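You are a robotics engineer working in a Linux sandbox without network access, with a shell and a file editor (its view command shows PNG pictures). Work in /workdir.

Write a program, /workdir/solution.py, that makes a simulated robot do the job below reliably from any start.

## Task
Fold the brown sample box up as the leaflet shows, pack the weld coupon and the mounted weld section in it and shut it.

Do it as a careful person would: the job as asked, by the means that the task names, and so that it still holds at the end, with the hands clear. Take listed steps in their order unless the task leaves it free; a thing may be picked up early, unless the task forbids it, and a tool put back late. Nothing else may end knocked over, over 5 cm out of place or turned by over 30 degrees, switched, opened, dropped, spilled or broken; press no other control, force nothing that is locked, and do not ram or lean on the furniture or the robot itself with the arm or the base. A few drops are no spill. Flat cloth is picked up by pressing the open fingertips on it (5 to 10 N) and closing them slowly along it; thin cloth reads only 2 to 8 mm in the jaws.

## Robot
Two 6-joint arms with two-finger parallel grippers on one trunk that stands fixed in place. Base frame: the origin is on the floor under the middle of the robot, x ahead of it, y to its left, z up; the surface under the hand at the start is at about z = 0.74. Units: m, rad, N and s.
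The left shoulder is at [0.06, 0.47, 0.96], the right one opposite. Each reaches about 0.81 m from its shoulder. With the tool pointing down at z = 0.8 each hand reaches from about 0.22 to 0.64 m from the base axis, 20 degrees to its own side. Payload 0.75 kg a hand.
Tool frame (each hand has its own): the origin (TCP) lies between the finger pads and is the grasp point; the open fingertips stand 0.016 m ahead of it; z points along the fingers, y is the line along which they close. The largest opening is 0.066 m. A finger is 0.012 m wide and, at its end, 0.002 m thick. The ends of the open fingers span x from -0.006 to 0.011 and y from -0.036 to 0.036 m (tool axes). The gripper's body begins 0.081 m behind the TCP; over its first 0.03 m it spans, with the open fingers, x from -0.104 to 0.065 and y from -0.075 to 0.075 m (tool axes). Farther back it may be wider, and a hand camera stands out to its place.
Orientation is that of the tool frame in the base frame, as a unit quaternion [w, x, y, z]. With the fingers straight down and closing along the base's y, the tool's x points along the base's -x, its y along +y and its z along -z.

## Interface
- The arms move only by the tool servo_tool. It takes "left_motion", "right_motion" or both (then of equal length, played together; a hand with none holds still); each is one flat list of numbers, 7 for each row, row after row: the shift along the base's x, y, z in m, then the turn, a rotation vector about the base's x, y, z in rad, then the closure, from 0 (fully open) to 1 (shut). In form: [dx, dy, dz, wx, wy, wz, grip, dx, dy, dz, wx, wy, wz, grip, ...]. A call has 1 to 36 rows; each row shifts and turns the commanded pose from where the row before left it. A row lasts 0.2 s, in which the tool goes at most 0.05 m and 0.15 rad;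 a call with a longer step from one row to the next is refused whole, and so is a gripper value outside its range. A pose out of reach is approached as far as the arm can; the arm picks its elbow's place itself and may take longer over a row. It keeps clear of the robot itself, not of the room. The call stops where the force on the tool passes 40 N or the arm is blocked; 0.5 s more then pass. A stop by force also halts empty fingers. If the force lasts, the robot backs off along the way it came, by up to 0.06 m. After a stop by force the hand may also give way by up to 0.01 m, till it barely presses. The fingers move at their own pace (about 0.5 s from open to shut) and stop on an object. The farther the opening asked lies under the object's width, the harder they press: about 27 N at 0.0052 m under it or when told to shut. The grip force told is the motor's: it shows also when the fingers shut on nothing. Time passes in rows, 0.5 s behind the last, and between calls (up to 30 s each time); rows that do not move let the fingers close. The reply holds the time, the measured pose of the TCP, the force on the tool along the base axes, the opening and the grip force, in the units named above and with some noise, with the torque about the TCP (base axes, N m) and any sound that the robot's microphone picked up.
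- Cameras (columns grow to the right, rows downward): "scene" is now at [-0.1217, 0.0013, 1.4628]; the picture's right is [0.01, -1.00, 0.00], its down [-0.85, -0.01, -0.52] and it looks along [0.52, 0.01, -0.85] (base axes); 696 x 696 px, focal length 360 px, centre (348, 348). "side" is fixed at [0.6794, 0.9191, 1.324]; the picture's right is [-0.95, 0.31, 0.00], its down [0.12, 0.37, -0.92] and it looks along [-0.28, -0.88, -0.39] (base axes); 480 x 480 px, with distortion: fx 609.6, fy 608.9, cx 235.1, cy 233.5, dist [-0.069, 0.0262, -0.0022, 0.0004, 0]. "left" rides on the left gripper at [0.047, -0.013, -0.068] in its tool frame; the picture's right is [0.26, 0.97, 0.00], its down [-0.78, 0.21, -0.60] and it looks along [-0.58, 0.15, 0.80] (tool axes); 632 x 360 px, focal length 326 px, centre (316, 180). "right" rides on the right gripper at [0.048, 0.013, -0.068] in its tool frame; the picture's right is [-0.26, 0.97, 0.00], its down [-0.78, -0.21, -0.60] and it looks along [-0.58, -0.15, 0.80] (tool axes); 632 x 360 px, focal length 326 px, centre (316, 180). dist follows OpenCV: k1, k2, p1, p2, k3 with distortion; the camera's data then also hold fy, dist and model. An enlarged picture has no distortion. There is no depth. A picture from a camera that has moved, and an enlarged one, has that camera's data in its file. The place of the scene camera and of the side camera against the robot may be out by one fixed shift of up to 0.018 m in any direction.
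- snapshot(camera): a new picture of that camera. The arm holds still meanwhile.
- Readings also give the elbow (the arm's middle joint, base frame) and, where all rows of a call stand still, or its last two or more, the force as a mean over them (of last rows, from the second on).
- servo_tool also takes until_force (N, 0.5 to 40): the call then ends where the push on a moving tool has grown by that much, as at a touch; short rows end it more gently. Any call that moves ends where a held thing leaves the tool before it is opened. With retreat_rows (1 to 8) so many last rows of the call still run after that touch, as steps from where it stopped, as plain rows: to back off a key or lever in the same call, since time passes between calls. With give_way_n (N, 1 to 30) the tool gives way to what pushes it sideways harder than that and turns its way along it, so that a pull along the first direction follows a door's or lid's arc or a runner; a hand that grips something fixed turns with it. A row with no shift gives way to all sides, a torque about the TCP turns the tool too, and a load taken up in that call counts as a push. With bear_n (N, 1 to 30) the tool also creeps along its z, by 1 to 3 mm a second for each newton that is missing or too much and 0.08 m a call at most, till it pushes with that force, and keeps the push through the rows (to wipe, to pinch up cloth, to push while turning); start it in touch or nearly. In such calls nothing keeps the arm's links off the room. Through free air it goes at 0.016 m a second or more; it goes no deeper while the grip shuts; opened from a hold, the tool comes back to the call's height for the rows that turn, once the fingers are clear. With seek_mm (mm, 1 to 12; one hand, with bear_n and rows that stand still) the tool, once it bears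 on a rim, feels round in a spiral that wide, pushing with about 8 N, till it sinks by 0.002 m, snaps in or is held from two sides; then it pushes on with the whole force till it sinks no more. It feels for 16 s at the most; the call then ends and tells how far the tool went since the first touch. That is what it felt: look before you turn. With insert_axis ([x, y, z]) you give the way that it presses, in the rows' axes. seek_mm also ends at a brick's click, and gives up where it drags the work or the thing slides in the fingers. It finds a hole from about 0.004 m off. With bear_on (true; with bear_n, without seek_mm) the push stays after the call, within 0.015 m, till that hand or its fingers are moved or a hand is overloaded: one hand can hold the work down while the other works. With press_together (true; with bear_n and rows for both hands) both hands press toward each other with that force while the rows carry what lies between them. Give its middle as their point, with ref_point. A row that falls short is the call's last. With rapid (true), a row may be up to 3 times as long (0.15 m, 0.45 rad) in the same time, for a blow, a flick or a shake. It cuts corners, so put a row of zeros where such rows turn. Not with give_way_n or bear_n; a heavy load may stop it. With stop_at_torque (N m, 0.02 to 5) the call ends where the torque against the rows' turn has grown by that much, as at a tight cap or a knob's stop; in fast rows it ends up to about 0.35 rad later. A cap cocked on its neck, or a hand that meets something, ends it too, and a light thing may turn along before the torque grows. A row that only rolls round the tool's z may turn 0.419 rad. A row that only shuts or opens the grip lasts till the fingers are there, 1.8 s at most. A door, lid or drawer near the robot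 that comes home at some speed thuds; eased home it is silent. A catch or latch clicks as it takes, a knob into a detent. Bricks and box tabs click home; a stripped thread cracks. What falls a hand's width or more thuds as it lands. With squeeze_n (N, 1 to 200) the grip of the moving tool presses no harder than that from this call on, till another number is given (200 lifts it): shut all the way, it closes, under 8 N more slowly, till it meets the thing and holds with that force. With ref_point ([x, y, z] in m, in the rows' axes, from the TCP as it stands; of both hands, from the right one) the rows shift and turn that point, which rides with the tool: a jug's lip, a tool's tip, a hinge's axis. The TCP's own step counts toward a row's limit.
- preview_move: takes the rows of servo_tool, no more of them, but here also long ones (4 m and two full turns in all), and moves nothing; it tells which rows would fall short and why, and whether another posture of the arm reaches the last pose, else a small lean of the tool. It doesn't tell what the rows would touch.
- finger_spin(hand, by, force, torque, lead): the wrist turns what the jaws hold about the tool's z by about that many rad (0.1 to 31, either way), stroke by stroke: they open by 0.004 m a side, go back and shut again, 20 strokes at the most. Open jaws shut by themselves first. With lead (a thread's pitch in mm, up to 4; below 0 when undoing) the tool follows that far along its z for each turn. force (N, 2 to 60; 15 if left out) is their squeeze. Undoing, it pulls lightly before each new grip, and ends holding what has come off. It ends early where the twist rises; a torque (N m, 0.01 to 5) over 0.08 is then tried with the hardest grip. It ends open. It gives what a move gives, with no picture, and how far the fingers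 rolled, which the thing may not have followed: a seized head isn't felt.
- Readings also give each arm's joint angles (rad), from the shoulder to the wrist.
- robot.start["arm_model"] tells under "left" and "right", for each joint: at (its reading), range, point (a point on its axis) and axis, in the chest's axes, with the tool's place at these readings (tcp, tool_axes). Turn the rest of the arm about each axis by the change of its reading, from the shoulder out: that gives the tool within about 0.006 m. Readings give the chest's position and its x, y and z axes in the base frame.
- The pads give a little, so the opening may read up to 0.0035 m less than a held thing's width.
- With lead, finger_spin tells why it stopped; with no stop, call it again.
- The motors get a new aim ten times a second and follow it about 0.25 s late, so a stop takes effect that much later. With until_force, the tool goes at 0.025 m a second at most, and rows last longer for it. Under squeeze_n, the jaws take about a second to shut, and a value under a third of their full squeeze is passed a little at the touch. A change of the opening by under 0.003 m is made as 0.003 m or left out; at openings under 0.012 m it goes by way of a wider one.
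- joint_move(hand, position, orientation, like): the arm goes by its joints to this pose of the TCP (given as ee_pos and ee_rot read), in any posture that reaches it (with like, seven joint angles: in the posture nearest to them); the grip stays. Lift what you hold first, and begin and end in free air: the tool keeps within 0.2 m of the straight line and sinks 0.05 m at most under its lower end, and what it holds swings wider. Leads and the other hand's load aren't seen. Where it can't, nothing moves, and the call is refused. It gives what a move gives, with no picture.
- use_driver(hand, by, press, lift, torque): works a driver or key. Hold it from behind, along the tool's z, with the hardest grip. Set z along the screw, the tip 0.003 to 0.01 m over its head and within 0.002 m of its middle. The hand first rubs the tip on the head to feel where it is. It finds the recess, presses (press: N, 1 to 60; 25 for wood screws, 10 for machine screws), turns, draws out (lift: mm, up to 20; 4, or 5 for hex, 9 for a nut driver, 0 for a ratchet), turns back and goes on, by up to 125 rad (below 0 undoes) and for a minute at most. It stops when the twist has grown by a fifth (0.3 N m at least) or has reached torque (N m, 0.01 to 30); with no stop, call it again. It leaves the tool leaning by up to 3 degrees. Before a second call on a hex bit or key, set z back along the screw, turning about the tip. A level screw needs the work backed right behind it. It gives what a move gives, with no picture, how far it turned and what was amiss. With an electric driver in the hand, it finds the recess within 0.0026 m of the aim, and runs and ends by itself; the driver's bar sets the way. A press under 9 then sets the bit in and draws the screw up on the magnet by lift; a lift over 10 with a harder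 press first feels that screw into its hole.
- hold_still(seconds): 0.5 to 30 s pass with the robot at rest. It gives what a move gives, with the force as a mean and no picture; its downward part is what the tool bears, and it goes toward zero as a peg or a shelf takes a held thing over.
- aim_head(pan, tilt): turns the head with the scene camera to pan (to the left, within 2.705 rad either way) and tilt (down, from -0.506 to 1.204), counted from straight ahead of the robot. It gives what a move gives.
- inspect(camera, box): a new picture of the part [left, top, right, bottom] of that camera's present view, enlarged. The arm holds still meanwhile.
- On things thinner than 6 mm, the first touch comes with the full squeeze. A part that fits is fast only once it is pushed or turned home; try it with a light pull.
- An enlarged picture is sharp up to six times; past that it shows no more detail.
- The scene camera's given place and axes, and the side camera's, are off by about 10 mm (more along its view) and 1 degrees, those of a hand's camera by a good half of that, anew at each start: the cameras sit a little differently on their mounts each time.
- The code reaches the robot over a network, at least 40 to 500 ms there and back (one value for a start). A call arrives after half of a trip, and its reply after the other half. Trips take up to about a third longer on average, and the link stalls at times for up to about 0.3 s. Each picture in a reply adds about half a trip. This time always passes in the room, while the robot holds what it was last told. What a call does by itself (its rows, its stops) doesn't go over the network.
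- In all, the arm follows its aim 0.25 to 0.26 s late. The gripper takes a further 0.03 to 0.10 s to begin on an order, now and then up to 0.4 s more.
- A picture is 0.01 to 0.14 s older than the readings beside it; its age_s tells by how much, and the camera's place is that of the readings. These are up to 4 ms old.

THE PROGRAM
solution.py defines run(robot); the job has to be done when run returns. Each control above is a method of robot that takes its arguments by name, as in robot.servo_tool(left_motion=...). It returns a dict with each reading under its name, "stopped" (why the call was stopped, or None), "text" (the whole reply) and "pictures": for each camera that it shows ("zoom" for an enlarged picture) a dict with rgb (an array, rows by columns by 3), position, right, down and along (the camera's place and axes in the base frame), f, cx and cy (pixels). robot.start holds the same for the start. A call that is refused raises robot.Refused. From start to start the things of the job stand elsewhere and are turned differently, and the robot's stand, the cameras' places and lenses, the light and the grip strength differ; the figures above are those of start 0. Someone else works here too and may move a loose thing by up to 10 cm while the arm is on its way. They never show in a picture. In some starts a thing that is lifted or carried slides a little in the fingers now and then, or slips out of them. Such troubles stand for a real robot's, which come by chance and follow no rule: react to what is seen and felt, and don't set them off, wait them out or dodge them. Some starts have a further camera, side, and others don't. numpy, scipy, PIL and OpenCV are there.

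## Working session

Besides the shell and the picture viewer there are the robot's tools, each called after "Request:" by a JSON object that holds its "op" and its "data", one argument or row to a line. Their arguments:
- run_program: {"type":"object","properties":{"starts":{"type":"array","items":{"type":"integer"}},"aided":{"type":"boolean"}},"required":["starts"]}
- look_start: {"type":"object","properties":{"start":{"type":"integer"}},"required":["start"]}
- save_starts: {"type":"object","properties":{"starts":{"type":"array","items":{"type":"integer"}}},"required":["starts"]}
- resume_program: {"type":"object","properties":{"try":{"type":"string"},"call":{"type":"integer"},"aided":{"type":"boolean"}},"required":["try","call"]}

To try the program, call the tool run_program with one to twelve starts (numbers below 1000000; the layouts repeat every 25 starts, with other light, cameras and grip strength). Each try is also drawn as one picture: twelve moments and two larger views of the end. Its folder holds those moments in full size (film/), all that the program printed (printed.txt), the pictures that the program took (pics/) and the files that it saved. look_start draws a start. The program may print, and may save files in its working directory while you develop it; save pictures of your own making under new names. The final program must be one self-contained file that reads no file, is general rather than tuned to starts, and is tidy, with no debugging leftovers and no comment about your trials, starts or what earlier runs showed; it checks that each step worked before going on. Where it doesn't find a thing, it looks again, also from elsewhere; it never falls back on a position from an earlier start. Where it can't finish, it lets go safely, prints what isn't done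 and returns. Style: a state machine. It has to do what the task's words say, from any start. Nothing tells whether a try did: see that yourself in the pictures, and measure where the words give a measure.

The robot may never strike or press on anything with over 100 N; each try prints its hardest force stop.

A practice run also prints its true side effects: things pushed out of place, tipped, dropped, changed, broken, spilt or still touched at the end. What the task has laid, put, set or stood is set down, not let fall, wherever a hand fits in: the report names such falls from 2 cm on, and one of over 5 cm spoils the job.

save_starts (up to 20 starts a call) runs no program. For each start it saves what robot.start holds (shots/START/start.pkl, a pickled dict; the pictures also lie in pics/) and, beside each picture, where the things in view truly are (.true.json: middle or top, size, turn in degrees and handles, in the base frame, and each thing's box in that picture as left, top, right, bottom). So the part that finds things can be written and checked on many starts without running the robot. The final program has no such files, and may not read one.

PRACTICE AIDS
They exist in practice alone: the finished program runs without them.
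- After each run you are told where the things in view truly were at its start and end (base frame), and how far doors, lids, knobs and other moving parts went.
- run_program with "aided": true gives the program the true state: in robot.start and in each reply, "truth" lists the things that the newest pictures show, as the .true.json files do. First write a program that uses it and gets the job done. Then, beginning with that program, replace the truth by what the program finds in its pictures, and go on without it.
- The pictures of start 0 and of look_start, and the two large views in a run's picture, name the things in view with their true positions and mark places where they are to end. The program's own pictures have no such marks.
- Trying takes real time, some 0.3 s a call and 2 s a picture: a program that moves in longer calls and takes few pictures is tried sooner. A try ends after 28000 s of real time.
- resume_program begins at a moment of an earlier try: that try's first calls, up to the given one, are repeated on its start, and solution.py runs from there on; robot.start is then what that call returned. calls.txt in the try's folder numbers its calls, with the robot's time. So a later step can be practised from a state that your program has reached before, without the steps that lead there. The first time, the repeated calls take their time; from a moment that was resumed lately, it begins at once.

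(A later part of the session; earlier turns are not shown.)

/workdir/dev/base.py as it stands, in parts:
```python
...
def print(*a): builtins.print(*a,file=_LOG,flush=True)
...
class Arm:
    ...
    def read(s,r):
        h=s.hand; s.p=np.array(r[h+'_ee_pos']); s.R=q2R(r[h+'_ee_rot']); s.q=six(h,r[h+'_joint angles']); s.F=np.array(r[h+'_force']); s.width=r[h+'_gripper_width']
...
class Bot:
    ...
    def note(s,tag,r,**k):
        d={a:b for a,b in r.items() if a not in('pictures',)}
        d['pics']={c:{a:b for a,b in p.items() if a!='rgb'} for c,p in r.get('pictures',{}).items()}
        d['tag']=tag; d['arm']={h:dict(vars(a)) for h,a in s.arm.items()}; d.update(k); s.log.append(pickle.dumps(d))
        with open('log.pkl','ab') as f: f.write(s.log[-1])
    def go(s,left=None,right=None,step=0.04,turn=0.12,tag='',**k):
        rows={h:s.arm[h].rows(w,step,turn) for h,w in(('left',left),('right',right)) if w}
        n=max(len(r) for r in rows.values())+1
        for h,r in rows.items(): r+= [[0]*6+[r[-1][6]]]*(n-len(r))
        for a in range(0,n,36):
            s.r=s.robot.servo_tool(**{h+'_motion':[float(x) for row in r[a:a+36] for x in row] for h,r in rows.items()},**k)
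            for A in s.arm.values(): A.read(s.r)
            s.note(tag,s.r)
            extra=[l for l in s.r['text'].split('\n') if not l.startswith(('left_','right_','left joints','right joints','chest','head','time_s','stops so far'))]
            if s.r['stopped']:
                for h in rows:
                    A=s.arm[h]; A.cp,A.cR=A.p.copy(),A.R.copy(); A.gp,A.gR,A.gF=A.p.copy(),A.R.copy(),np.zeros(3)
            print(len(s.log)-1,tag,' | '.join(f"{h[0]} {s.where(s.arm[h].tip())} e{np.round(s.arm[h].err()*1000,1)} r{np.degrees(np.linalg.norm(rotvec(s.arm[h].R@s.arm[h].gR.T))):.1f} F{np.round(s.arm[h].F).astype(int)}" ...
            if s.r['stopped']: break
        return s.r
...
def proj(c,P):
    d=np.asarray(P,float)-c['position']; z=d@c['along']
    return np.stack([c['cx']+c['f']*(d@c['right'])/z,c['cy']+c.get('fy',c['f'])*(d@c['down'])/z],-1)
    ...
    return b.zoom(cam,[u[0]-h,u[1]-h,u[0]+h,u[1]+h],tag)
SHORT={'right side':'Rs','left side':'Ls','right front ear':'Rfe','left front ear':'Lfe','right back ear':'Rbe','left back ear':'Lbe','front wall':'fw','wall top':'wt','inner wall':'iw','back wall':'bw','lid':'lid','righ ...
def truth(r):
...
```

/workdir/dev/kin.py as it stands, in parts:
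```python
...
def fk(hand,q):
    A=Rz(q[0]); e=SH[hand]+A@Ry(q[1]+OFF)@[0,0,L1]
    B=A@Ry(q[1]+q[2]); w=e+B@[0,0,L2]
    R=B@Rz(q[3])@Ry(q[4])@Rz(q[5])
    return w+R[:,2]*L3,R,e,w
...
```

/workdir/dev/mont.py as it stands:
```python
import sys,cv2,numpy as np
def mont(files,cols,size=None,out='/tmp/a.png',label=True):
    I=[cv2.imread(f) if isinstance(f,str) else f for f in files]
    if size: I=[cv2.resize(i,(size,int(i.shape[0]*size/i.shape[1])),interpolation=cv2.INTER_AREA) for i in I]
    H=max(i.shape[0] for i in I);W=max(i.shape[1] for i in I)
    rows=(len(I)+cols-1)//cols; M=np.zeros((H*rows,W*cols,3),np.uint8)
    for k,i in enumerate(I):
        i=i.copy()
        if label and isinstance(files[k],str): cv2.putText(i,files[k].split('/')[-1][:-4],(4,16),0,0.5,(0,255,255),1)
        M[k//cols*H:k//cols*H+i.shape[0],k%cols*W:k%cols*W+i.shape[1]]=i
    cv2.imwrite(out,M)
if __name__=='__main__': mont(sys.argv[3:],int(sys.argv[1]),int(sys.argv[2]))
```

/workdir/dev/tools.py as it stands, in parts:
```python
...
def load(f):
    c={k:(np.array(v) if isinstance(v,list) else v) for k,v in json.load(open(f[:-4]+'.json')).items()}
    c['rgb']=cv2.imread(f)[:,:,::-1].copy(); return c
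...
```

View /tmp/a.png

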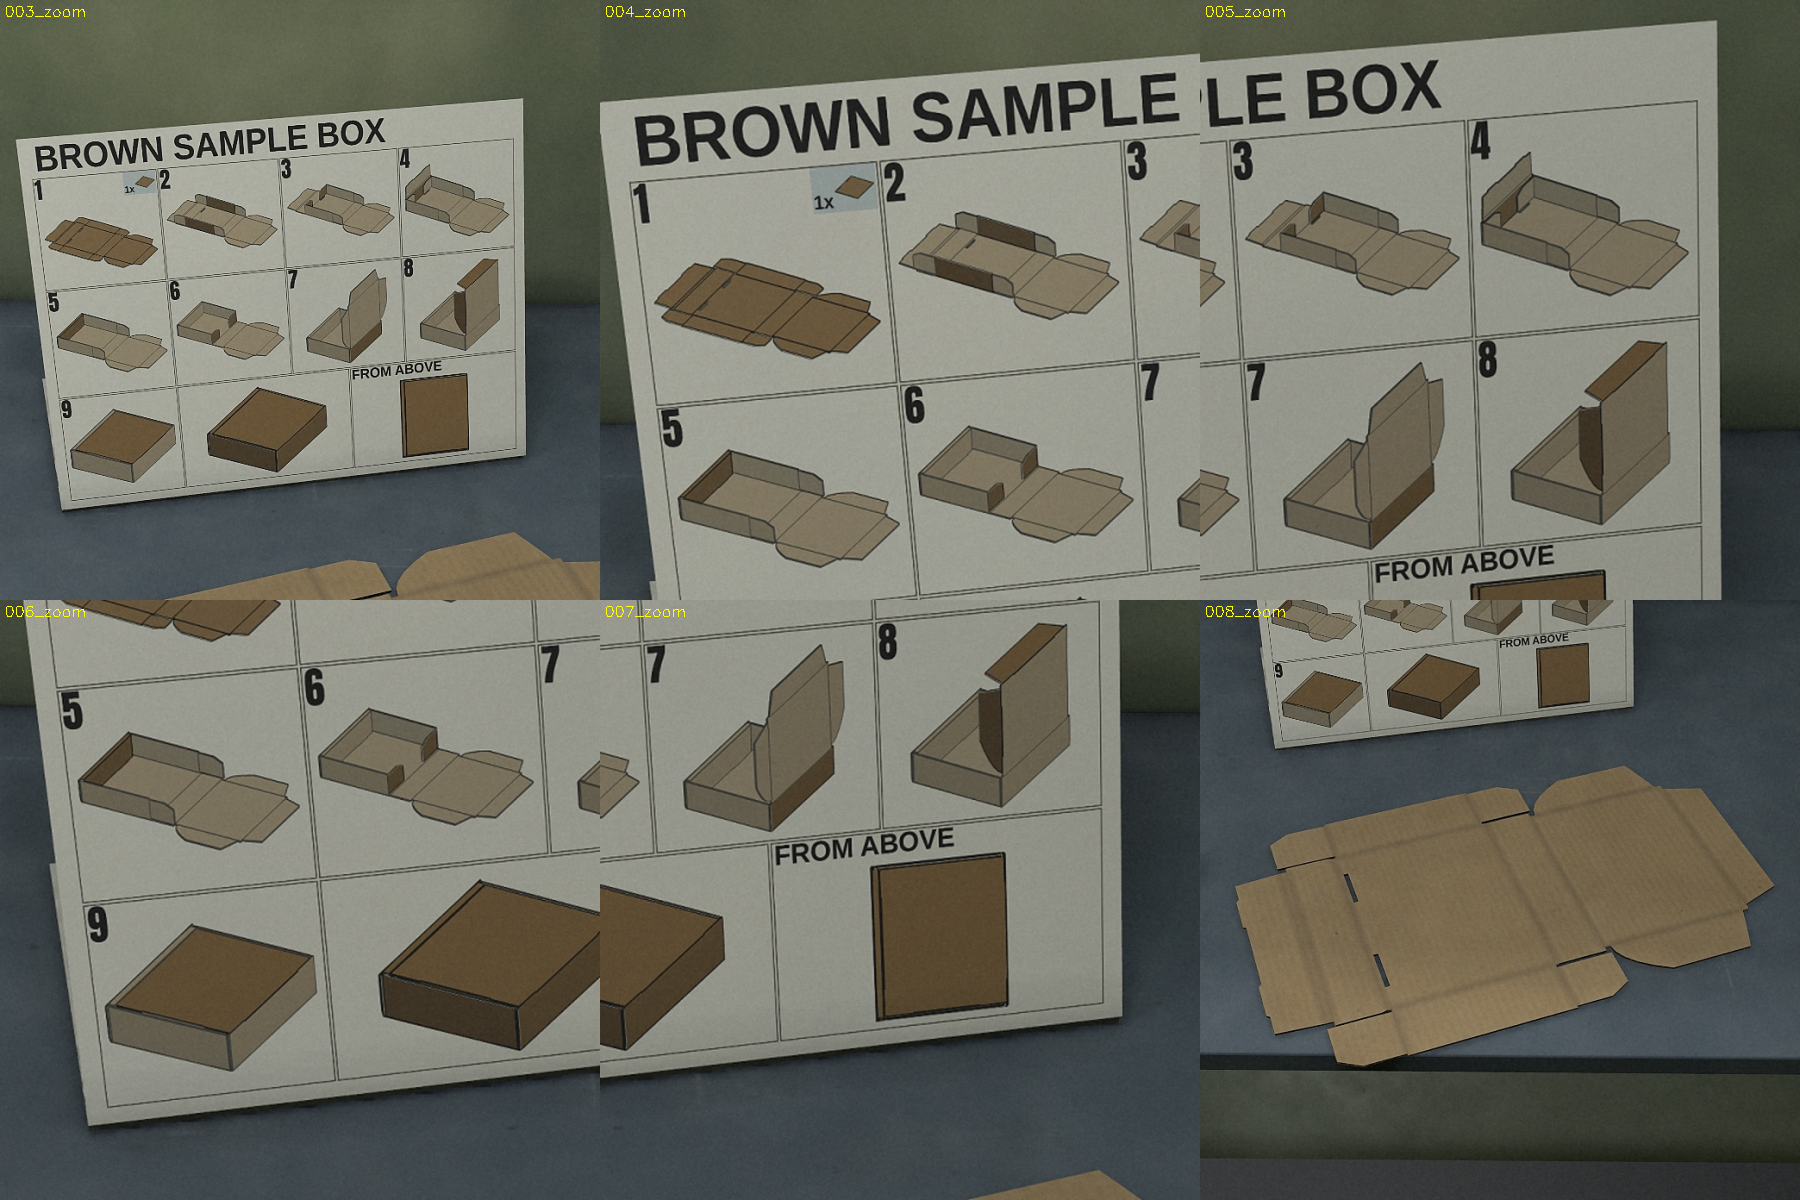

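```bash
cd /workdir; cat > /tmp/lay.py <<'E'
import json,glob,numpy as np
for s in range(25):
    T={}
    for f in glob.glob(f'shots/{s}/pics/*.true.json'):
        d=json.load(open(f))
        for t in (d if isinstance(d,list) else d.get('things',d)): T[t['name']]=t
    g=lambda n:(' '.join('%5.0f'%(1000*x) for x in T[n]['centre'][:2])+' %5.0f'%T[n]['yaw']) if n in T else '-'*17
    print(s,'\tbox',g('brown sample box'),'| leaf',g('sample box leaflet'),'| cpn',g('weld coupon'),'| sec',g('mounted weld section'),[k for k in T if 'brown' not in k and 'weld' not in k and 'leaflet' not in k], 'side' if glob.glob(f'shots/{s}/pics/*side.png') else '')
E
python3 /tmp/lay.py; python3 dev/mont.py 4 400 $(ls shots/{0,1,2,3,4,5,6,7,8,9,14,15,17,20}/pics/000_side.png 2>/dev/null | head -8)
```

```text
0 	box   432  -221   137 | leaf   556  -446  -137 | cpn   432    88  -180 | sec   384     5   178 [] side
1 	box   417   -56  -173 | leaf ----------------- | cpn   362   224    52 | sec   574   281     3 [] side
2 	box   444   -81  -162 | leaf ----------------- | cpn   510   349  -161 | sec   578   233  -120 [] side
3 	box   443   -53   155 | leaf ----------------- | cpn   413   255   -85 | sec   446   360    32 [] side
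4 	box   473    11   171 | leaf ----------------- | cpn   340   258    82 | sec   484   262   166 [] side
5 	box   414     3   164 | leaf ----------------- | cpn   464   272    -8 | sec   318   209   -73 [] side
6 	box   427   -57  -154 | leaf ----------------- | cpn   644   204   -98 | sec   487   238   114 [] side
7 	box   488    43   161 | leaf ----------------- | cpn   312   314   -59 | sec   579   288    57 [] side
8 	box   403   -25  -159 | leaf ----------------- | cpn   388   246   166 | sec   532   207  -122 [] side
9 	box   362  -177   164 | leaf ----------------- | cpn   517    48    12 | sec   670   137    95 [] side
10 	box   433   -84   180 | leaf ----------------- | cpn   434   280    43 | sec   581   296   -99 [] side
11 	box   435    37   165 | leaf ----------------- | cpn   573   251  -176 | sec   345   286   -17 [] side
12 	box   450    12  -177 | leaf ----------------- | cpn   419   276    57 | sec   521   313   -54 [] side
13 	box   404    -5  -152 | leaf ----------------- | cpn   522   282  -127 | sec   389   309   140 [] side
14 	box   369   -98   136 | leaf ----------------- | cpn   559   104   -24 | sec   618   179   108 [] side
15 	box   339   -80   -36 | leaf ----------------- | cpn   518   421   169 | sec   350   330   161 [] side
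16 	box   466   -50  -162 | leaf ----------------- | cpn   490   306  -148 | sec   512   216   113 [] side
17 	box   345  -150   157 | leaf   650  -361  -114 | cpn   627   124    97 | sec   623   -90  -150 [] side
18 	box   415   -26   151 | leaf ----------------- | cpn   415   284   -66 | sec   552   218   -41 [] side
19 	box   373    -7   144 | leaf ----------------- | cpn   418   223     0 | sec   480   296    20 [] side
20 	box   378  -140   128 | leaf ----------------- | cpn   557   194    22 | sec   592    88    29 [] side
21 	box   373    -7  -156 | leaf ----------------- | cpn   309   227     5 | sec   432   240    84 [] side
22 	box   308     5   160 | leaf ----------------- | cpn   266   298   -58 | sec   561   234  -172 [] side
23 	box   353    -2  -166 | leaf ----------------- | cpn   408   263  -159 | sec   501   241   -51 [] side
24 	box   464   -66   174 | leaf ----------------- | cpn   471   224    -7 | sec   361   294   101 [] side
```

View /tmp/a.png

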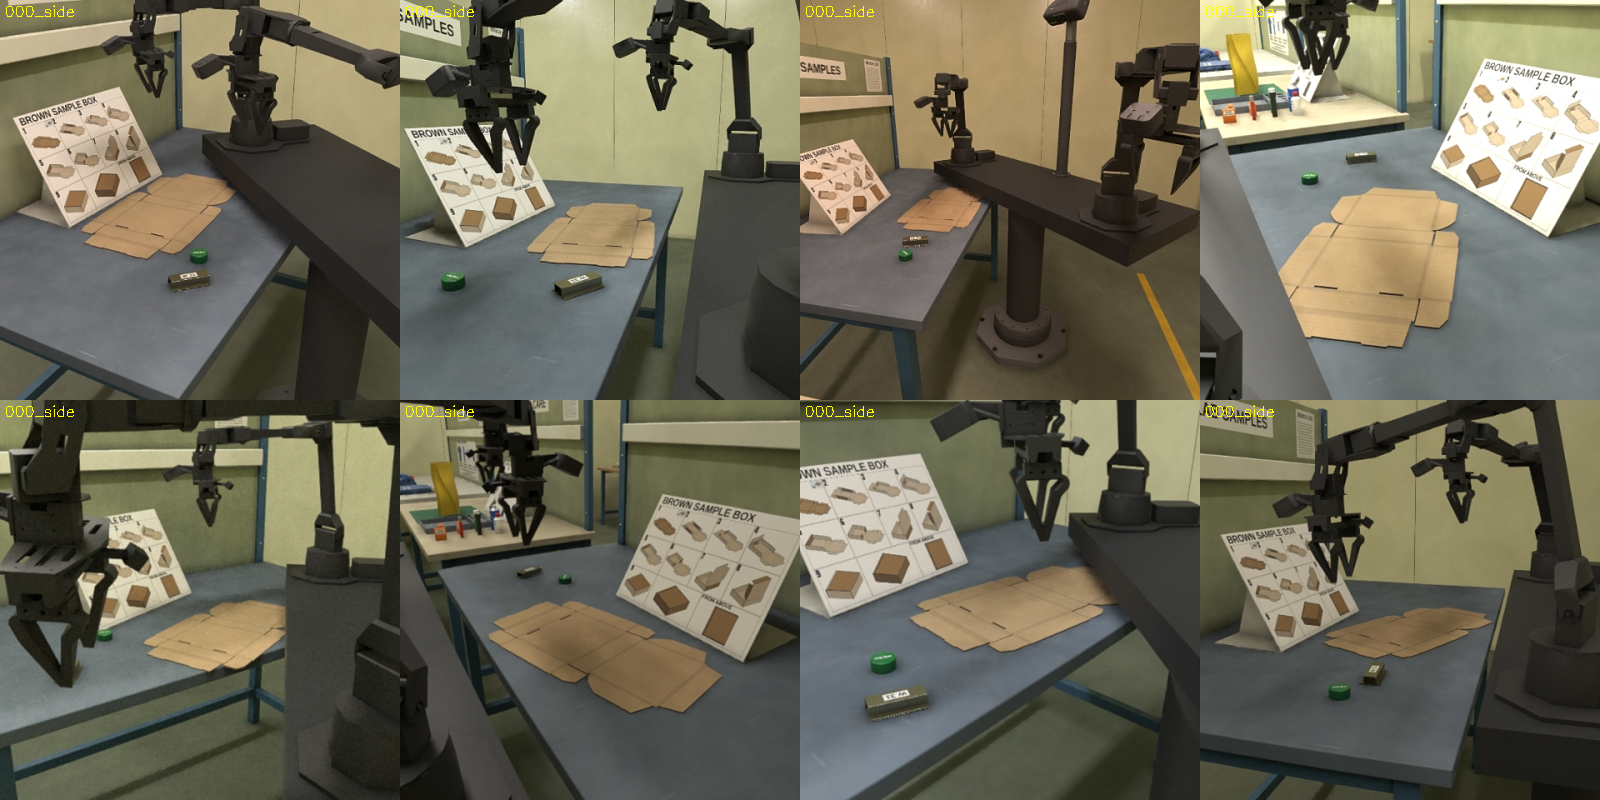

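```bash
cd /workdir; python3 dev/mont.py 4 450 runs/004_start16/pics/0{06,07,08,09,10,11,14,17}_zoom.png
```

```text
(no output)
```

View /tmp/a.png

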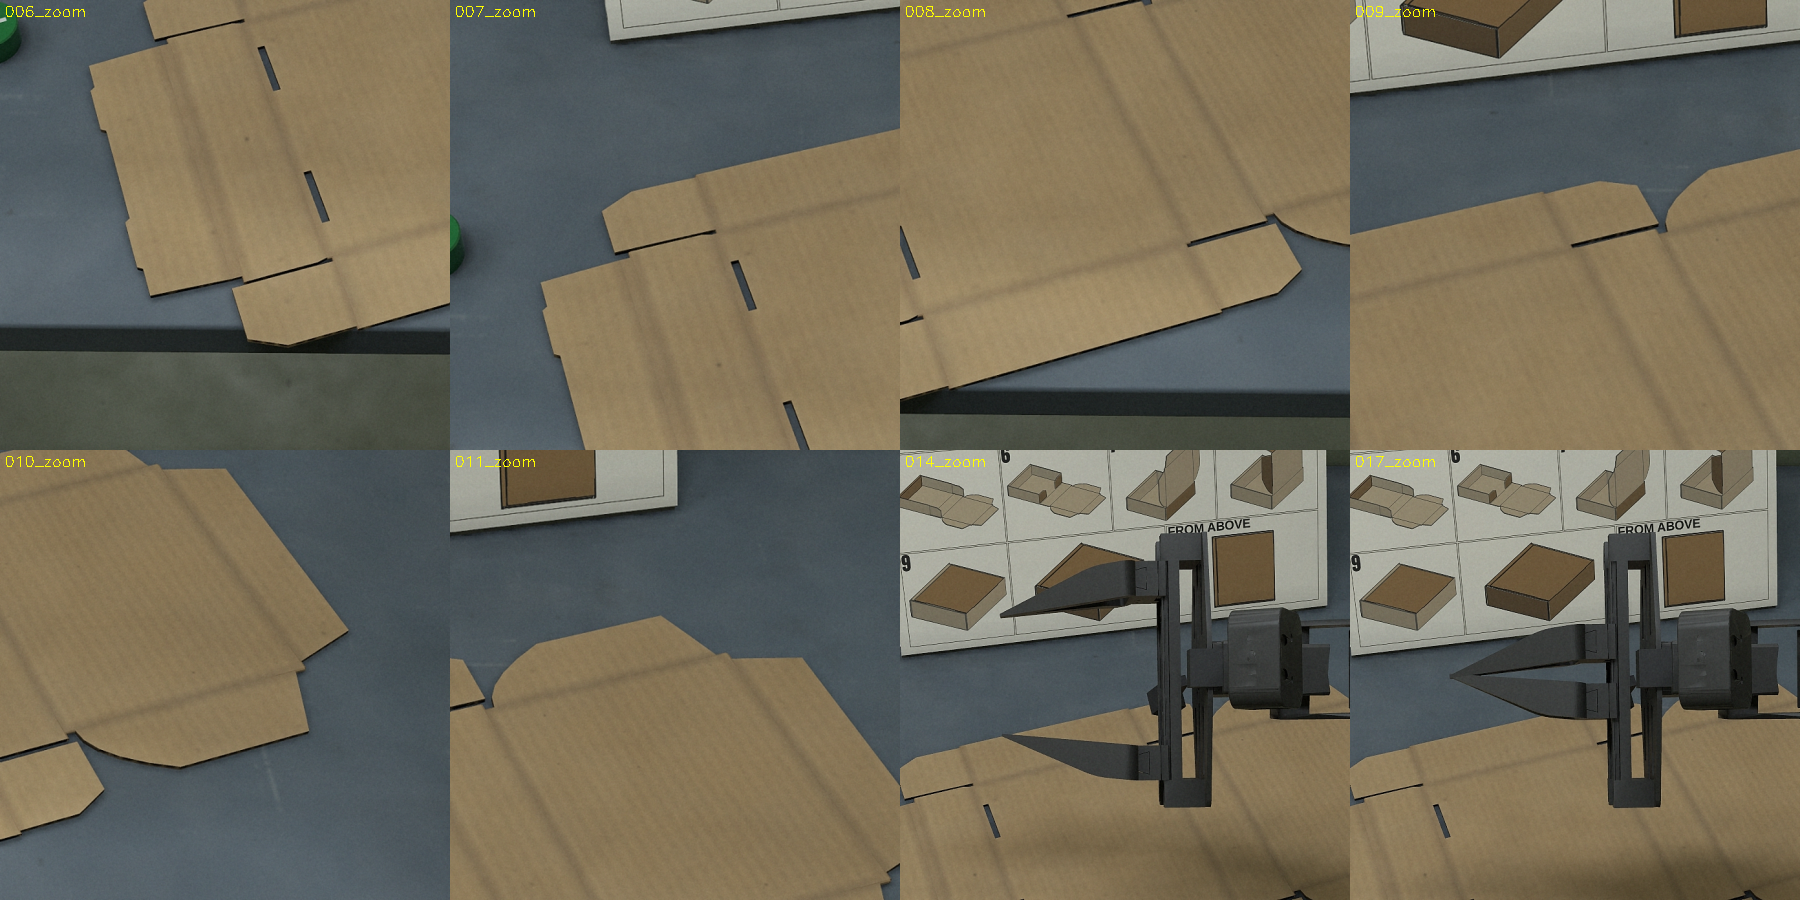

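```bash
mkdir -p /workdir/dev/old && cd /workdir/dev && mv e[1-6].py old/ && cat > a_geo.py <<'E'
import cv2
import numpy as np
from scipy.spatial import ConvexHull
from scipy.spatial.transform import Rotation

MM = 1e-3
TABLE = 0.74
UP = np.array([0.0, 0.0, 1.0])
HANDS = ("left", "right")
rad, deg = np.radians, np.degrees


# ---------------------------------------------------------------- geometry

def unit(v):
    v = np.asarray(v, float)
    return v / np.linalg.norm(v, axis=-1, keepdims=True)


def rot(v):
    return Rotation.from_rotvec(np.array(v, float)).as_matrix()


def rotvec(R):
    return Rotation.from_matrix(np.array(R)).as_rotvec()


def turn(axis, angle):
    """Rotation matrices about the x (0), y (1) or z (2) axis, for one angle or many."""
    c, s = np.cos(angle), np.sin(angle)
    i, j = (axis + 1) % 3, (axis + 2) % 3
    R = np.zeros(np.shape(angle) + (3, 3))
    R[..., axis, axis] = 1
    R[..., i, i], R[..., j, j], R[..., j, i], R[..., i, j] = c, c, s, -s
    return R


def frame(z, y):
    """Tool orientation with the fingers along z, closing as nearly as may be along y."""
    z = unit(z)
    y = unit(y - z * np.sum(y * z, -1, keepdims=True))
    return np.stack([np.cross(y, z), y, z], -1)


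def wrap(angle):
    return (angle + np.pi) % (2 * np.pi) - np.pi


def other(hand):
    return HANDS[hand == "left"]


def outline_points(corners, step):
    corners = np.asarray(corners, float)
    return np.vstack([np.linspace(a, b, max(1, int(np.ceil(np.linalg.norm(b - a) / step))), endpoint=False)
                      for a, b in zip(corners, np.roll(corners, -1, 0))])


class Solid:
    """A convex body: tells how far points lie outside it, and has points of its own."""

    def __init__(self, corners, step=0.015):
        corners = np.asarray(corners, float)
        hull = ConvexHull(corners)
        self.planes = np.unique(hull.equations.round(5), axis=0)
        edges = {tuple(sorted((t[i], t[i - 1]))) for t in hull.simplices for i in range(3)}
        self.points = np.unique(np.vstack([outline_points(corners[list(e)], step) for e in edges]).round(5), axis=0)
        self.corners = corners

    @classmethod
    def block(cls, xs, ys, zs, step=0.015):
        return cls([(x * MM, y * MM, z * MM) for x in xs for y in ys for z in zs], step)

    def distance(self, points):
        return (points @ self.planes[:, :3].T + self.planes[:, 3]).max(-1)


# ---------------------------------------------------------------- the arms' shape

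SHOULDER = {"left": np.array([0.06, 0.47, 0.96]), "right": np.array([0.06, -0.47, 0.96])}
UPPER_ARM, FOREARM, HAND_LENGTH, ELBOW_SET = np.hypot(0.06, 0.3), 0.3, 0.1997, np.arctan2(0.06, 0.3)
OPENING, TIP = 0.066, np.array([0.0025, 0.0, 0.016])
PLATFORM = Solid.block((-200, 185), (-620, 620), (770, 835), 1)
PALM = [Solid.block((-37, 37), (-75, 75), (-108, -81)), Solid.block((-32, 32), (-28, 28), (-215, -108), 0.025),
        Solid.block((-104, -37), (-25, 25), (-155, -95), 0.025), Solid.block((37, 66), (-28, 28), (-100, -66), 0.025)]
PALM_POINTS = np.vstack([part.points for part in PALM])
FINGER = {side: Solid([((2.5 + k * half) * MM, side * y * MM, z * MM) for k in (-1, 1)
                       for z, half, ys in ((16, 5, (0, 2)), (-37, 22, (4, 24)), (-59, 29, (6, 26)), (-81, 29, (6, 26)))
                       for y in ys], 0.006) for side in (-1, 1)}


def fingertip(side, grip):
    """The inner edge of one fingertip (side -1 or 1), or the middle between both (0), in the tool's frame."""
    return TIP + [0, side * OPENING / 2 * (1 - grip), 0]


def finger_points(side, grip):
    return FINGER[side].points + fingertip(side, grip) - TIP


def forward(hand, q):
    """TCP, orientation, and the six joints' axes and places."""
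    waist = turn(2, q[0])
    elbow = SHOULDER[hand] + waist @ turn(1, q[1] + ELBOW_SET)[:, 2] * UPPER_ARM
    fore = waist @ turn(1, q[1] + q[2])
    wrist = elbow + fore[:, 2] * FOREARM
    rolled = fore @ turn(2, q[3])
    R = rolled @ turn(1, q[4]) @ turn(2, q[5])
    axes = np.array([UP, waist[:, 1], waist[:, 1], fore[:, 2], rolled[:, 1], R[:, 2]])
    places = np.array([SHOULDER[hand], SHOULDER[hand], elbow, wrist, wrist, wrist])
    return wrist + R[:, 2] * HAND_LENGTH, R, axes, places


def inverse(hand, p, R):
    """Joint angles for one TCP pose or many; an arm that falls short comes out stretched."""
    w = p - R[..., 2] * HAND_LENGTH - SHOULDER[hand]
    c = np.clip((np.sum(w * w, -1) - UPPER_ARM ** 2 - FOREARM ** 2) / (2 * UPPER_ARM * FOREARM), -1, 1)
    bend = np.arccos(c)
    waist = np.arctan2(w[..., 1], w[..., 0])
    lean = (np.arctan2(np.hypot(w[..., 0], w[..., 1]), w[..., 2])
            - np.arctan2(FOREARM * np.sin(bend), UPPER_ARM + FOREARM * c))
    M = np.swapaxes(turn(2, waist) @ turn(1, lean + bend), -1, -2) @ R
    return np.stack([waist, lean - ELBOW_SET, bend + ELBOW_SET, np.arctan2(M[..., 1, 2], M[..., 0, 2]),
                     np.arccos(np.clip(M[..., 2, 2], -1, 1)), np.arctan2(M[..., 2, 1], -M[..., 2, 0])], -1)


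def jacobian(hand, q, point):
    _, _, axes, places = forward(hand, q)
    return np.vstack([np.cross(axes, point - places).T, axes.T])


def strain(q):
    """Cost of a posture: grows toward a stretched elbow, a straight wrist and the joints' ends."""
    bend, roll, pitch, spin = deg(q[..., 2] - ELBOW_SET), abs(deg(q[..., 3])), deg(q[..., 4]), abs(deg(q[..., 5]))
    cost = 0
    for value, easy, limit in ((bend, 40, 14), (pitch, 35, 14), (pitch, 105, 122), (roll, 90, 160), (spin, 130, 168)):
        x = np.maximum(0, (value - easy) / (limit - easy))
        cost = cost + np.where(x > 1, np.inf, 2 * x ** 2)
    return cost


# ---------------------------------------------------------------- the box's shape

CARD = 0.0028


class Panel:
    """One panel of the flat blank, in mm about the floor's middle, with y toward the lid."""

    def __init__(self, parent, out, hinge, corners):
        self.parent, self.out = parent, np.array([*out, 0.0])
        self.axis = np.cross(self.out, UP)
        self.corners = np.array([(x, y, 0.0) for x, y in corners]) * MM
        self.hinge = self.out * hinge * MM
        self.hinge = self.hinge + self.axis * np.mean(self.corners @ self.axis)
        self.length = np.max((self.corners - self.hinge) @ self.out)
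        self.solid = Solid(np.vstack([self.corners + UP * CARD / 2, self.corners - UP * CARD / 2]), 1)
        middle = self.corners.mean(0)
        self.points = np.vstack([outline_points(middle + (self.corners - middle) * k, step)
                                 for k, step in ((1, 0.007), (0.65, 0.014), (0.3, 0.014))])

    def at(self, out, along=0.0, up=0.0):
        return self.hinge + self.out * out + self.axis * along + UP * up


def make_panels():
    def mirrored(half):
        return half + [(-x, y) for x, y in reversed(half)]

    panels = {
        "floor": Panel(None, (0, 1), 0, mirrored([(91.5, -81.5), (91.5, 81.5)])),
        "front wall": Panel("floor", (0, -1), 81.5, mirrored([(93, -129.6), (93, -81.5)])),
        "wall top": Panel("front wall", (0, -1), 129.6, mirrored([(89, -136.3), (89, -129.6)])),
        "inner wall": Panel("wall top", (0, -1), 136.3, mirrored(
            [(33.5, -181.2), (33.5, -184.4), (69, -184.4), (69, -181.2), (86.4, -181.2), (89, -136.3)])),
        "back wall": Panel("floor", (0, 1), 81.5, mirrored([(91.5, 81.5), (91.5, 129.7)])),
        "lid": Panel("back wall", (0, 1), 129.7, mirrored([(87.5, 129.7), (87.5, 282.6)])),
        "flap": Panel("lid", (0, 1), 282.6, mirrored([(81.9, 282.6), (70.5, 322.5)]))}
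    for name, s in (("right", 1), ("left", -1)):
        def add(part, parent, out, hinge, corners):
            panels[f"{name} {part}"] = Panel(parent, out, hinge, [(s * x, y) for x, y in corners][::s])

        add("side", "floor", (s, 0), 91.5, [(91.5, -78.5), (139.8, -78.5), (139.8, 78.5), (91.5, 78.5)])
        add("front ear", f"{name} side", (0, -1), 78.3,
            [(95, -137.3), (128.2, -137.3), (137.8, -117.5), (137.8, -78.3), (95, -78.3)])
        add("back ear", f"{name} side", (0, 1), 78.3,
            [(95, 78.3), (137.8, 78.3), (137.8, 113.6), (127.7, 133.4), (95, 133.4)])
        add("wing", "lid", (s, 0), 87, [(87, 135.7), (94.7, 137.4), (103.5, 142.7), (111.2, 152.3), (118.8, 164.6),
                                        (126.9, 179.5), (126.9, 260.5), (87, 275.5)])
    return panels


PANELS = make_panels()


class Box:
    """Where the box lies and how far each crease is folded (degrees)."""

    def __init__(self, R, p, angles=None):
        self.R, self.p = R, np.asarray(p, float)
        self.angles = {name: 0.0 for name in PANELS if name != "floor"}
        self.angles.update(angles or {})
        self.frames = {"floor": (R, self.p)}

    @classmethod
    def lying(cls, x, y, yaw, angles=None):
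        return cls(turn(2, yaw), (x, y, TABLE + CARD / 2), angles)

    @property
    def yaw(self):
        return np.arctan2(self.R[1, 0], self.R[0, 0])

    def folded(self, angles):
        return Box(self.R, self.p, {**self.angles, **angles})

    def rocked(self, name):
        """The box as it stands while that panel is pressed flat on the table."""
        panel = PANELS[name]
        R, p = self.frame(name)
        axis = self.R @ panel.axis
        back = rot(-axis * np.arctan2((R @ panel.out)[2], (R @ panel.out) @ np.cross(UP, axis)))
        pivot = self.point("back wall", PANELS["back wall"].hinge)
        return Box(back @ self.R, pivot + back @ (self.p - pivot), self.angles)

    def frame(self, name):
        if name not in self.frames:
            panel = PANELS[name]
            R, p = self.frame(panel.parent)
            fold = rot(panel.axis * rad(self.angles[name]))
            self.frames[name] = R @ fold, p + R @ (panel.hinge - fold @ panel.hinge)
        return self.frames[name]

    def point(self, name, flat):
        R, p = self.frame(name)
        return flat @ R.T + p

    def at(self, x, y, z=0.0):
        """A point given in mm in the floor's frame, with z counted from the table."""
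        return self.p + self.R @ (np.array([x, y, z]) * MM - UP * CARD / 2)

    def cloud(self, names=PANELS):
        return np.vstack([self.point(name, PANELS[name].points) for name in names])
E
python3 - <<'E'
import sys; sys.path.insert(0,'/workdir/dev')
exec(open('/workdir/dev/a_geo.py').read())
import kin
q=np.array([-.7,.3,1.2,.4,.9,-1.])
p,R,_,_=forward('left',q); print(p,kin.fk('left',q)[0],inverse('left',p,R))
b=Box.lying(.4,0,np.pi); print(len(b.cloud()),len(PALM_POINTS),len(FINGER[1].points),len(FINGER[1].planes))
for n,P in PANELS.items(): print(n,P.hinge*1000,round(P.length*1000,1),P.axis)
E
```

```text
[0.54227186 0.14343433 1.1151509 ] [0.54227186 0.14343433 1.1151509 ] [-0.7  0.3  1.2  0.4  0.9 -1. ]
1331 258 269 16
floor [0. 0. 0.] 81.5 [1. 0. 0.]
front wall [  0.  -81.5   0. ] 48.1 [-1.  0.  0.]
wall top [   0.  -129.6    0. ] 6.7 [-1.  0.  0.]
inner wall [   0.  -136.3    0. ] 48.1 [-1.  0.  0.]
back wall [ 0.  81.5  0. ] 48.2 [1. 0. 0.]
lid [  0.  129.7   0. ] 152.9 [1. 0. 0.]
flap [  0.  282.6   0. ] 39.9 [1. 0. 0.]
right side [91.5  0.   0. ] 48.3 [ 0. -1.  0.]
right front ear [118.76 -78.3    0.  ] 59.0 [-1.  0.  0.]
right back ear [118.66  78.3    0.  ] 55.1 [1. 0. 0.]
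right wing [ 87.    181.025   0.   ] 39.9 [ 0. -1.  0.]
left side [-91.5   0.    0. ] 48.3 [ 0.  1. -0.]
left front ear [-118.76  -78.3     0.  ] 59.0 [-1.  0.  0.]
left back ear [-118.66   78.3     0.  ] 55.1 [1. 0. 0.]
left wing [-87.    181.025   0.   ] 39.9 [ 0.  1. -0.]
```

```bash
cd /workdir/dev && cat > b_arm.py <<'E'


# ---------------------------------------------------------------- driving the soft arms

FRICTION_LAG = np.array([0.002, 0.012, 0.0045, 0.004, 0.007, 0.003])
STIFFNESS = np.array([65.0, 250.0, 200.0, 60.0, 100.0, 8.0])


class Trouble(Exception):
    """A move that cannot be made, or did not go as it should."""


class Arm:
    """One arm. Goals are given for a point on the tool; the command leads them by what friction and load take."""

    def __init__(self, hand, reply):
        self.hand, self.point, self.offset = hand, TIP, np.zeros(3)
        self.read(reply)
        self.grip = float(np.clip(1 - self.width / OPENING, 0, 1))
        self.lag, self.bias = np.zeros(6), np.zeros(6)
        self.restart()

    def read(self, reply):
        w, x, y, z = reply[self.hand + "_ee_rot"]
        self.p, self.R = np.array(reply[self.hand + "_ee_pos"]), Rotation.from_quat([x, y, z, w]).as_matrix()
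        self.q = inverse(self.hand, self.p, self.R)
        self.force, self.width = np.array(reply[self.hand + "_force"]), reply[self.hand + "_gripper_width"]

    def restart(self):
        self.command = self.goal = (self.p, self.R)
        self.push, self.bias = np.zeros(3), np.zeros(6)

    @property
    def tip(self):
        return self.p + self.R @ self.point + self.offset

    @property
    def aim(self):
        return self.goal[0] + self.goal[1] @ self.point + self.offset

    @property
    def error(self):
        return self.tip - self.aim

    def correct(self, gain=0.9, mask=np.eye(3)):
        twist = rotvec(self.goal[1] @ self.R.T) * gain
        self.bias = self.bias + np.r_[-gain * mask @ self.error - np.cross(twist, self.R @ self.point), twist]

    def rows(self, way):
        """Rows for a list of waypoints: to, R, grip, push, and step or rows to pace them."""
        rows = []
        q = inverse(self.hand, *self.goal)
        for w in way:
            start, R, push, grip = self.aim - self.offset, self.goal[1], self.push, self.grip
            shift = np.asarray(w["to"]) - self.offset - start if "to" in w else np.zeros(3)
            swing = rotvec(w.get("R", R) @ R.T)
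            n = int(max(w.get("rows", 1), np.ceil(np.linalg.norm(shift) / w.get("step", 0.04) - 1e-6),
                        np.ceil(np.linalg.norm(swing) / 0.13 - 1e-6)))
            for k in np.arange(1, n + 1) / n:
                tip, Rk = start + shift * k, rot(swing * k) @ R
                self.goal = (tip - Rk @ self.point, Rk)
                self.push = push + (w.get("push", push) - push) * k
                self.grip = grip + (w.get("grip", grip) - grip) * k
                before, q = q, inverse(self.hand, *self.goal)
                self.lag = np.clip(self.lag + (q - before) / 0.003, -1, 1)
                lead = FRICTION_LAG * self.lag + jacobian(self.hand, q, tip)[:3].T @ self.push / STIFFNESS
                lead = self.bias + jacobian(self.hand, q, self.goal[0]) @ lead
                command = (self.goal[0] + lead[:3], rot(lead[3:]) @ Rk)
                d, r = command[0] - self.command[0], rotvec(command[1] @ self.command[1].T)
                parts = int(max(1, np.ceil(np.linalg.norm(d) / 0.0495), np.ceil(np.linalg.norm(r) / 0.149)))
                rows += [[*d / parts, *r / parts, float(np.clip(self.grip, 0, 1))]] * parts
                self.command = command
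        return rows


class Body:
    """Both arms, and the calls that move them."""

    def __init__(self, robot):
        self.robot = robot
        self.arms = {hand: Arm(hand, robot.start) for hand in HANDS}
        self.sounds = ""

    def move(self, ways, **options):
        rows = {hand: self.arms[hand].rows(way) for hand, way in ways.items()}
        count = max(map(len, rows.values())) + 1
        for hand in rows:
            rows[hand] += [[0.0] * 6 + rows[hand][-1][6:]] * (count - len(rows[hand]))
        for first in range(0, count, 36):
            reply = self.robot.servo_tool(**{hand + "_motion": [float(x) for row in r[first:first + 36] for x in row]
                                             for hand, r in rows.items()}, **options)
            self.update(reply, ways)
            if reply["stopped"]:
                for hand in rows:
                    self.arms[hand].restart()
                raise Trouble(reply["stopped"])

    def update(self, reply, hands=()):
        for arm in self.arms.values():
            arm.read(reply)
        self.sounds += reply["text"]

    def settle(self, *hands, within=0.001, tries=3):
        for _ in range(tries):
            astray = [hand for hand in hands if np.linalg.norm(self.arms[hand].error) > within]
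            if not astray:
                return
            for hand in astray:
                self.arms[hand].correct()
            self.move({hand: [{}] for hand in astray})

    def wait(self, seconds):
        self.update(self.robot.hold_still(seconds=seconds))
E
cat > c_plan.py <<'E'


# ---------------------------------------------------------------- choosing how to hold the hands

HOVER = 0.11
HOME = {hand: (np.array([0.27, s * 0.42, 1.03]), frame(-UP, np.array([s * 0.2, 1.0, 0.0])))
        for hand, s in (("left", 1), ("right", -1))}


def tool_directions(tilts, step=15):
    return np.array([[np.sin(t) * np.cos(a), np.sin(t) * np.sin(a), -np.cos(t)]
                     for t in rad(tilts) for a in rad(np.arange(0, 360 if t else 1, step))])


def any_roll(directions, step=30):
    return np.array([frame(z, np.array([0.0, 1.0, 0.0])) @ turn(2, a)
                     for z in directions for a in rad(np.arange(0, 360, step))])


def crowding(gap, wanted):
    return np.inf if gap < 0 else 4 * max(0, 1 - gap / wanted) ** 2


class Stroke:
    """One way for a hand to do a piece of work: a fixed orientation and a path for a point on the tool.

    Each step of the path has the box as it will then be. The fingers in `touching` may meet the panels in `touched`.
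    """

    def __init__(self, hand, R, point, grip, path, boxes, cost=0.0, touching=(-1, 1), touched=()):
        self.hand, self.R, self.point, self.grip, self.path, self.boxes = hand, R, point, grip, np.array(path), boxes
        self.touching, self.touched = touching, touched
        self.tcps = self.path - R @ point
        self.joints = inverse(hand, np.vstack([self.tcps, self.tcps[[0, -1]] + UP * HOVER]), R)
        self.cost = cost + strain(self.joints).max()
        if np.ptp(self.joints[:, 3:], axis=0).max() > 1.5:
            self.cost = np.inf
        self.fingers = np.vstack([finger_points(side, grip) for side in (-1, 1)])
        self.hull = np.vstack([PALM_POINTS, self.fingers]) @ R.T
        self.cost += crowding((PALM_POINTS @ R[2]).min() + self.tcps[:, 2].min() - TABLE - 0.004, 0.02)
        if (self.fingers @ R[2]).min() + self.tcps[:, 2].min() < TABLE - 0.003:
            self.cost = np.inf

    def finger_gap(self, side, local):
        return FINGER[side].distance(local - fingertip(side, self.grip) + TIP).min()

    def check(self, scenery):
        """Adds the cost of coming near the box and the things around."""
        palm = finger = room = np.inf
        for tcp, q, box in zip(self.tcps, self.joints, self.boxes):
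            whole = (box.cloud() - tcp) @ self.R
            rest = (box.cloud([name for name in PANELS if name not in self.touched]) - tcp) @ self.R
            palm = min(palm, *(part.distance(whole).min() for part in PALM))
            finger = min(finger, *(self.finger_gap(side, rest if side in self.touching else whole) for side in (-1, 1)))
            room = min(room, room_gap(self.hand, q, self.hull + tcp, scenery))
        self.cost += crowding(palm - 0.003, 0.02) + crowding(finger - 0.002, 0.008) + crowding(room - 0.008, 0.03)
        return self.cost

    def gap(self, other_stroke):
        points = other_stroke.hull + other_stroke.tcps[-1]
        gap = np.inf
        for tcp in self.tcps:
            local = (points - tcp) @ self.R
            gap = min(gap, *(part.distance(local).min() for part in PALM),
                      *(self.finger_gap(side, local) for side in (-1, 1)))
        return gap


def room_gap(hand, q, hull, scenery):
    places = forward(hand, q)[3]
    forearm = np.linspace(places[2], places[3], 6)
    return min(min(thing.distance(hull).min(), thing.distance(forearm).min() - 0.04) for thing in scenery)


def shortlist(strokes, scenery, count):
    """The cheapest strokes that keep clear of everything."""
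    best = []
    for stroke in sorted((s for s in strokes if np.isfinite(s.cost)), key=lambda s: s.cost):
        if len(best) >= count and stroke.cost > best[count - 1].cost:
            break
        if np.isfinite(stroke.check(scenery)):
            best = sorted(best + [stroke], key=lambda s: s.cost)
    return best[:count]


def best_pair(workers, holders):
    """The cheapest working stroke and holding stroke, by different hands, that keep clear of each other."""
    best, least = None, np.inf
    pairs = [(w, h) for w in workers for h in holders if w.hand != h.hand]
    for worker, holder in sorted(pairs, key=lambda pair: pair[0].cost + pair[1].cost):
        if worker.cost + holder.cost >= least:
            break
        cost = worker.cost + holder.cost + crowding(worker.gap(holder) - 0.015, 0.03)
        if cost < least:
            best, least = (worker, holder), cost
    return best, least


def joint_way(arm, goal, grip):
    """Waypoints that carry the arm to these joint angles along a straight line in joint space."""
    start = inverse(arm.hand, *arm.goal)
    n = int(np.ceil(np.abs((goal - start) / [0.06, 0.07, 0.1, 0.13, 0.13, 0.13]).max())) or 1
    poses = [forward(arm.hand, q)[:2] for q in np.linspace(start, goal, n + 1)[1:]]
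    return [dict(to=p + R @ arm.point + arm.offset, R=R, grip=grip, step=0.05) for p, R in poses]
E
cat > dbg.py <<'E'


import builtins, pickle, time
_LOG=open('out.txt','w')
def print(*a): builtins.print(*a,file=_LOG,flush=True)
np.set_printoptions(precision=3,suppress=True,linewidth=200)
TN={'lid flap':'flap','right lid wing':'right wing','left lid wing':'left wing'}
SHORT={'right side':'Rs','left side':'Ls','right front ear':'Rfe','left front ear':'Lfe','right back ear':'Rbe','left back ear':'Lbe','front wall':'fw','wall top':'wt','inner wall':'iw','back wall':'bw','lid':'lid','right wing':'Rw','left wing':'Lw','flap':'fl'}
class Spy:
    """wraps robot: logs calls, keeps the latest truth"""
    def __init__(s,robot):
        s.r=robot; s.start=robot.start; s.Refused=robot.Refused; s.T={}; s.n=0; s.shown={}; s.tag=''; s.quiet=False; s.note('start',{},robot.start)
    def note(s,name,k,r):
        for t in r.get('truth',[]): s.T[t['name']]=t
        d={a:b for a,b in r.items() if a!='pictures'}; d['call']=name; d['tag']=s.tag
        d['pics']={c:{a:b for a,b in p.items() if a!='rgb'} for c,p in r.get('pictures',{}).items()}
        with open('log.pkl','ab') as f: pickle.dump(d,f)
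        s.last=r
    def __getattr__(s,name):
        def call(**k):
            r=getattr(s.r,name)(**k); s.n+=1; s.note(name,k,r); return r
        return call
    def angles(s): return {TN.get(n[17:],n[17:]):t['now'] for n,t in s.T.items() if 'now' in t}
    def box(s):
        b=s.T['brown sample box']; return Box.lying(*b['centre'][:2],rad(b['yaw']),s.angles())
    def news(s):
        b=s.T.get('brown sample box')
        if not b: return ''
        d={SHORT[k]:v for k,v in s.angles().items()}; d['box']=(*np.round(np.array(b['centre'][:2])*1000).astype(int).tolist(),b['yaw'],b['tilt'])
        out={k:v for k,v in d.items() if (v!=s.shown.get(k) if k=='box' else abs(v-s.shown.get(k,0))>0.9)}
        s.shown.update(out); return ' '.join(f'{k}={v}' for k,v in out.items()).replace(', ',',')
def _ints(v): return '['+' '.join(str(int(round(x))) for x in v)+']'
_update=Body.update
def _logged(self,reply,hands=()):
    _update(self,reply,hands); s=self.robot
    if not isinstance(s,Spy) or s.quiet: return
    ref=getattr(s,'ref',None) or Box.lying(0,0,0)
    extra=[l for l in reply['text'].split('\n') if not l.startswith(('left_','right_','left joints','right joints','chest','head','time_s','stops so far'))]
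    print(s.n,s.tag,' | '.join(f"{h[0]}{_ints((A.tip-ref.at(0,0))@ref.R*1000)} e{_ints(A.error@ref.R*1000)} F{_ints(A.force@ref.R)}"+(f' w{A.width*1000:.0f}' if 0.002<A.width<0.064 else '') for h in hands for A in [self.arms[h]]),s.news(),extra or '')
Body.update=_logged
def proj(c,P):
    d=np.asarray(P,float)-c['position']; z=d@c['along']
    return np.stack([c['cx']+c['f']*(d@c['right'])/z,c['cy']+c.get('fy',c['f'])*(d@c['down'])/z],-1)
def zoom_at(robot,cam,P,size):
    c=robot.start['pictures'][cam] if cam=='side' or not hasattr(robot,'_sc') or not isinstance(robot._sc,dict) else robot._sc
    u=proj(c,P); h=size/2*c['f']/((np.asarray(P)-c['position'])@c['along']); H,W=c['rgb'].shape[:2]; h=min(h,H/2-1)
    u=np.clip(u,[h,h],[W-h,H-h])
    return robot.inspect(camera=cam,box=[int(x) for x in (u[0]-h,u[1]-h,u[0]+h,u[1]+h)])
def desc(k):
    z=k.R[:,2]; return f"{k.hand} dir{deg(np.arctan2(z[1],z[0])):.0f} tilt{deg(np.arccos(-z[2])):.0f} q{_ints(deg(k.joints[0]))} cost{k.cost:.2f}"
E
cat mk.sh
```

```text
#!/bin/bash
cd /workdir/dev; cat "$@" > ../solution.py; python3 -m py_compile ../solution.py
```

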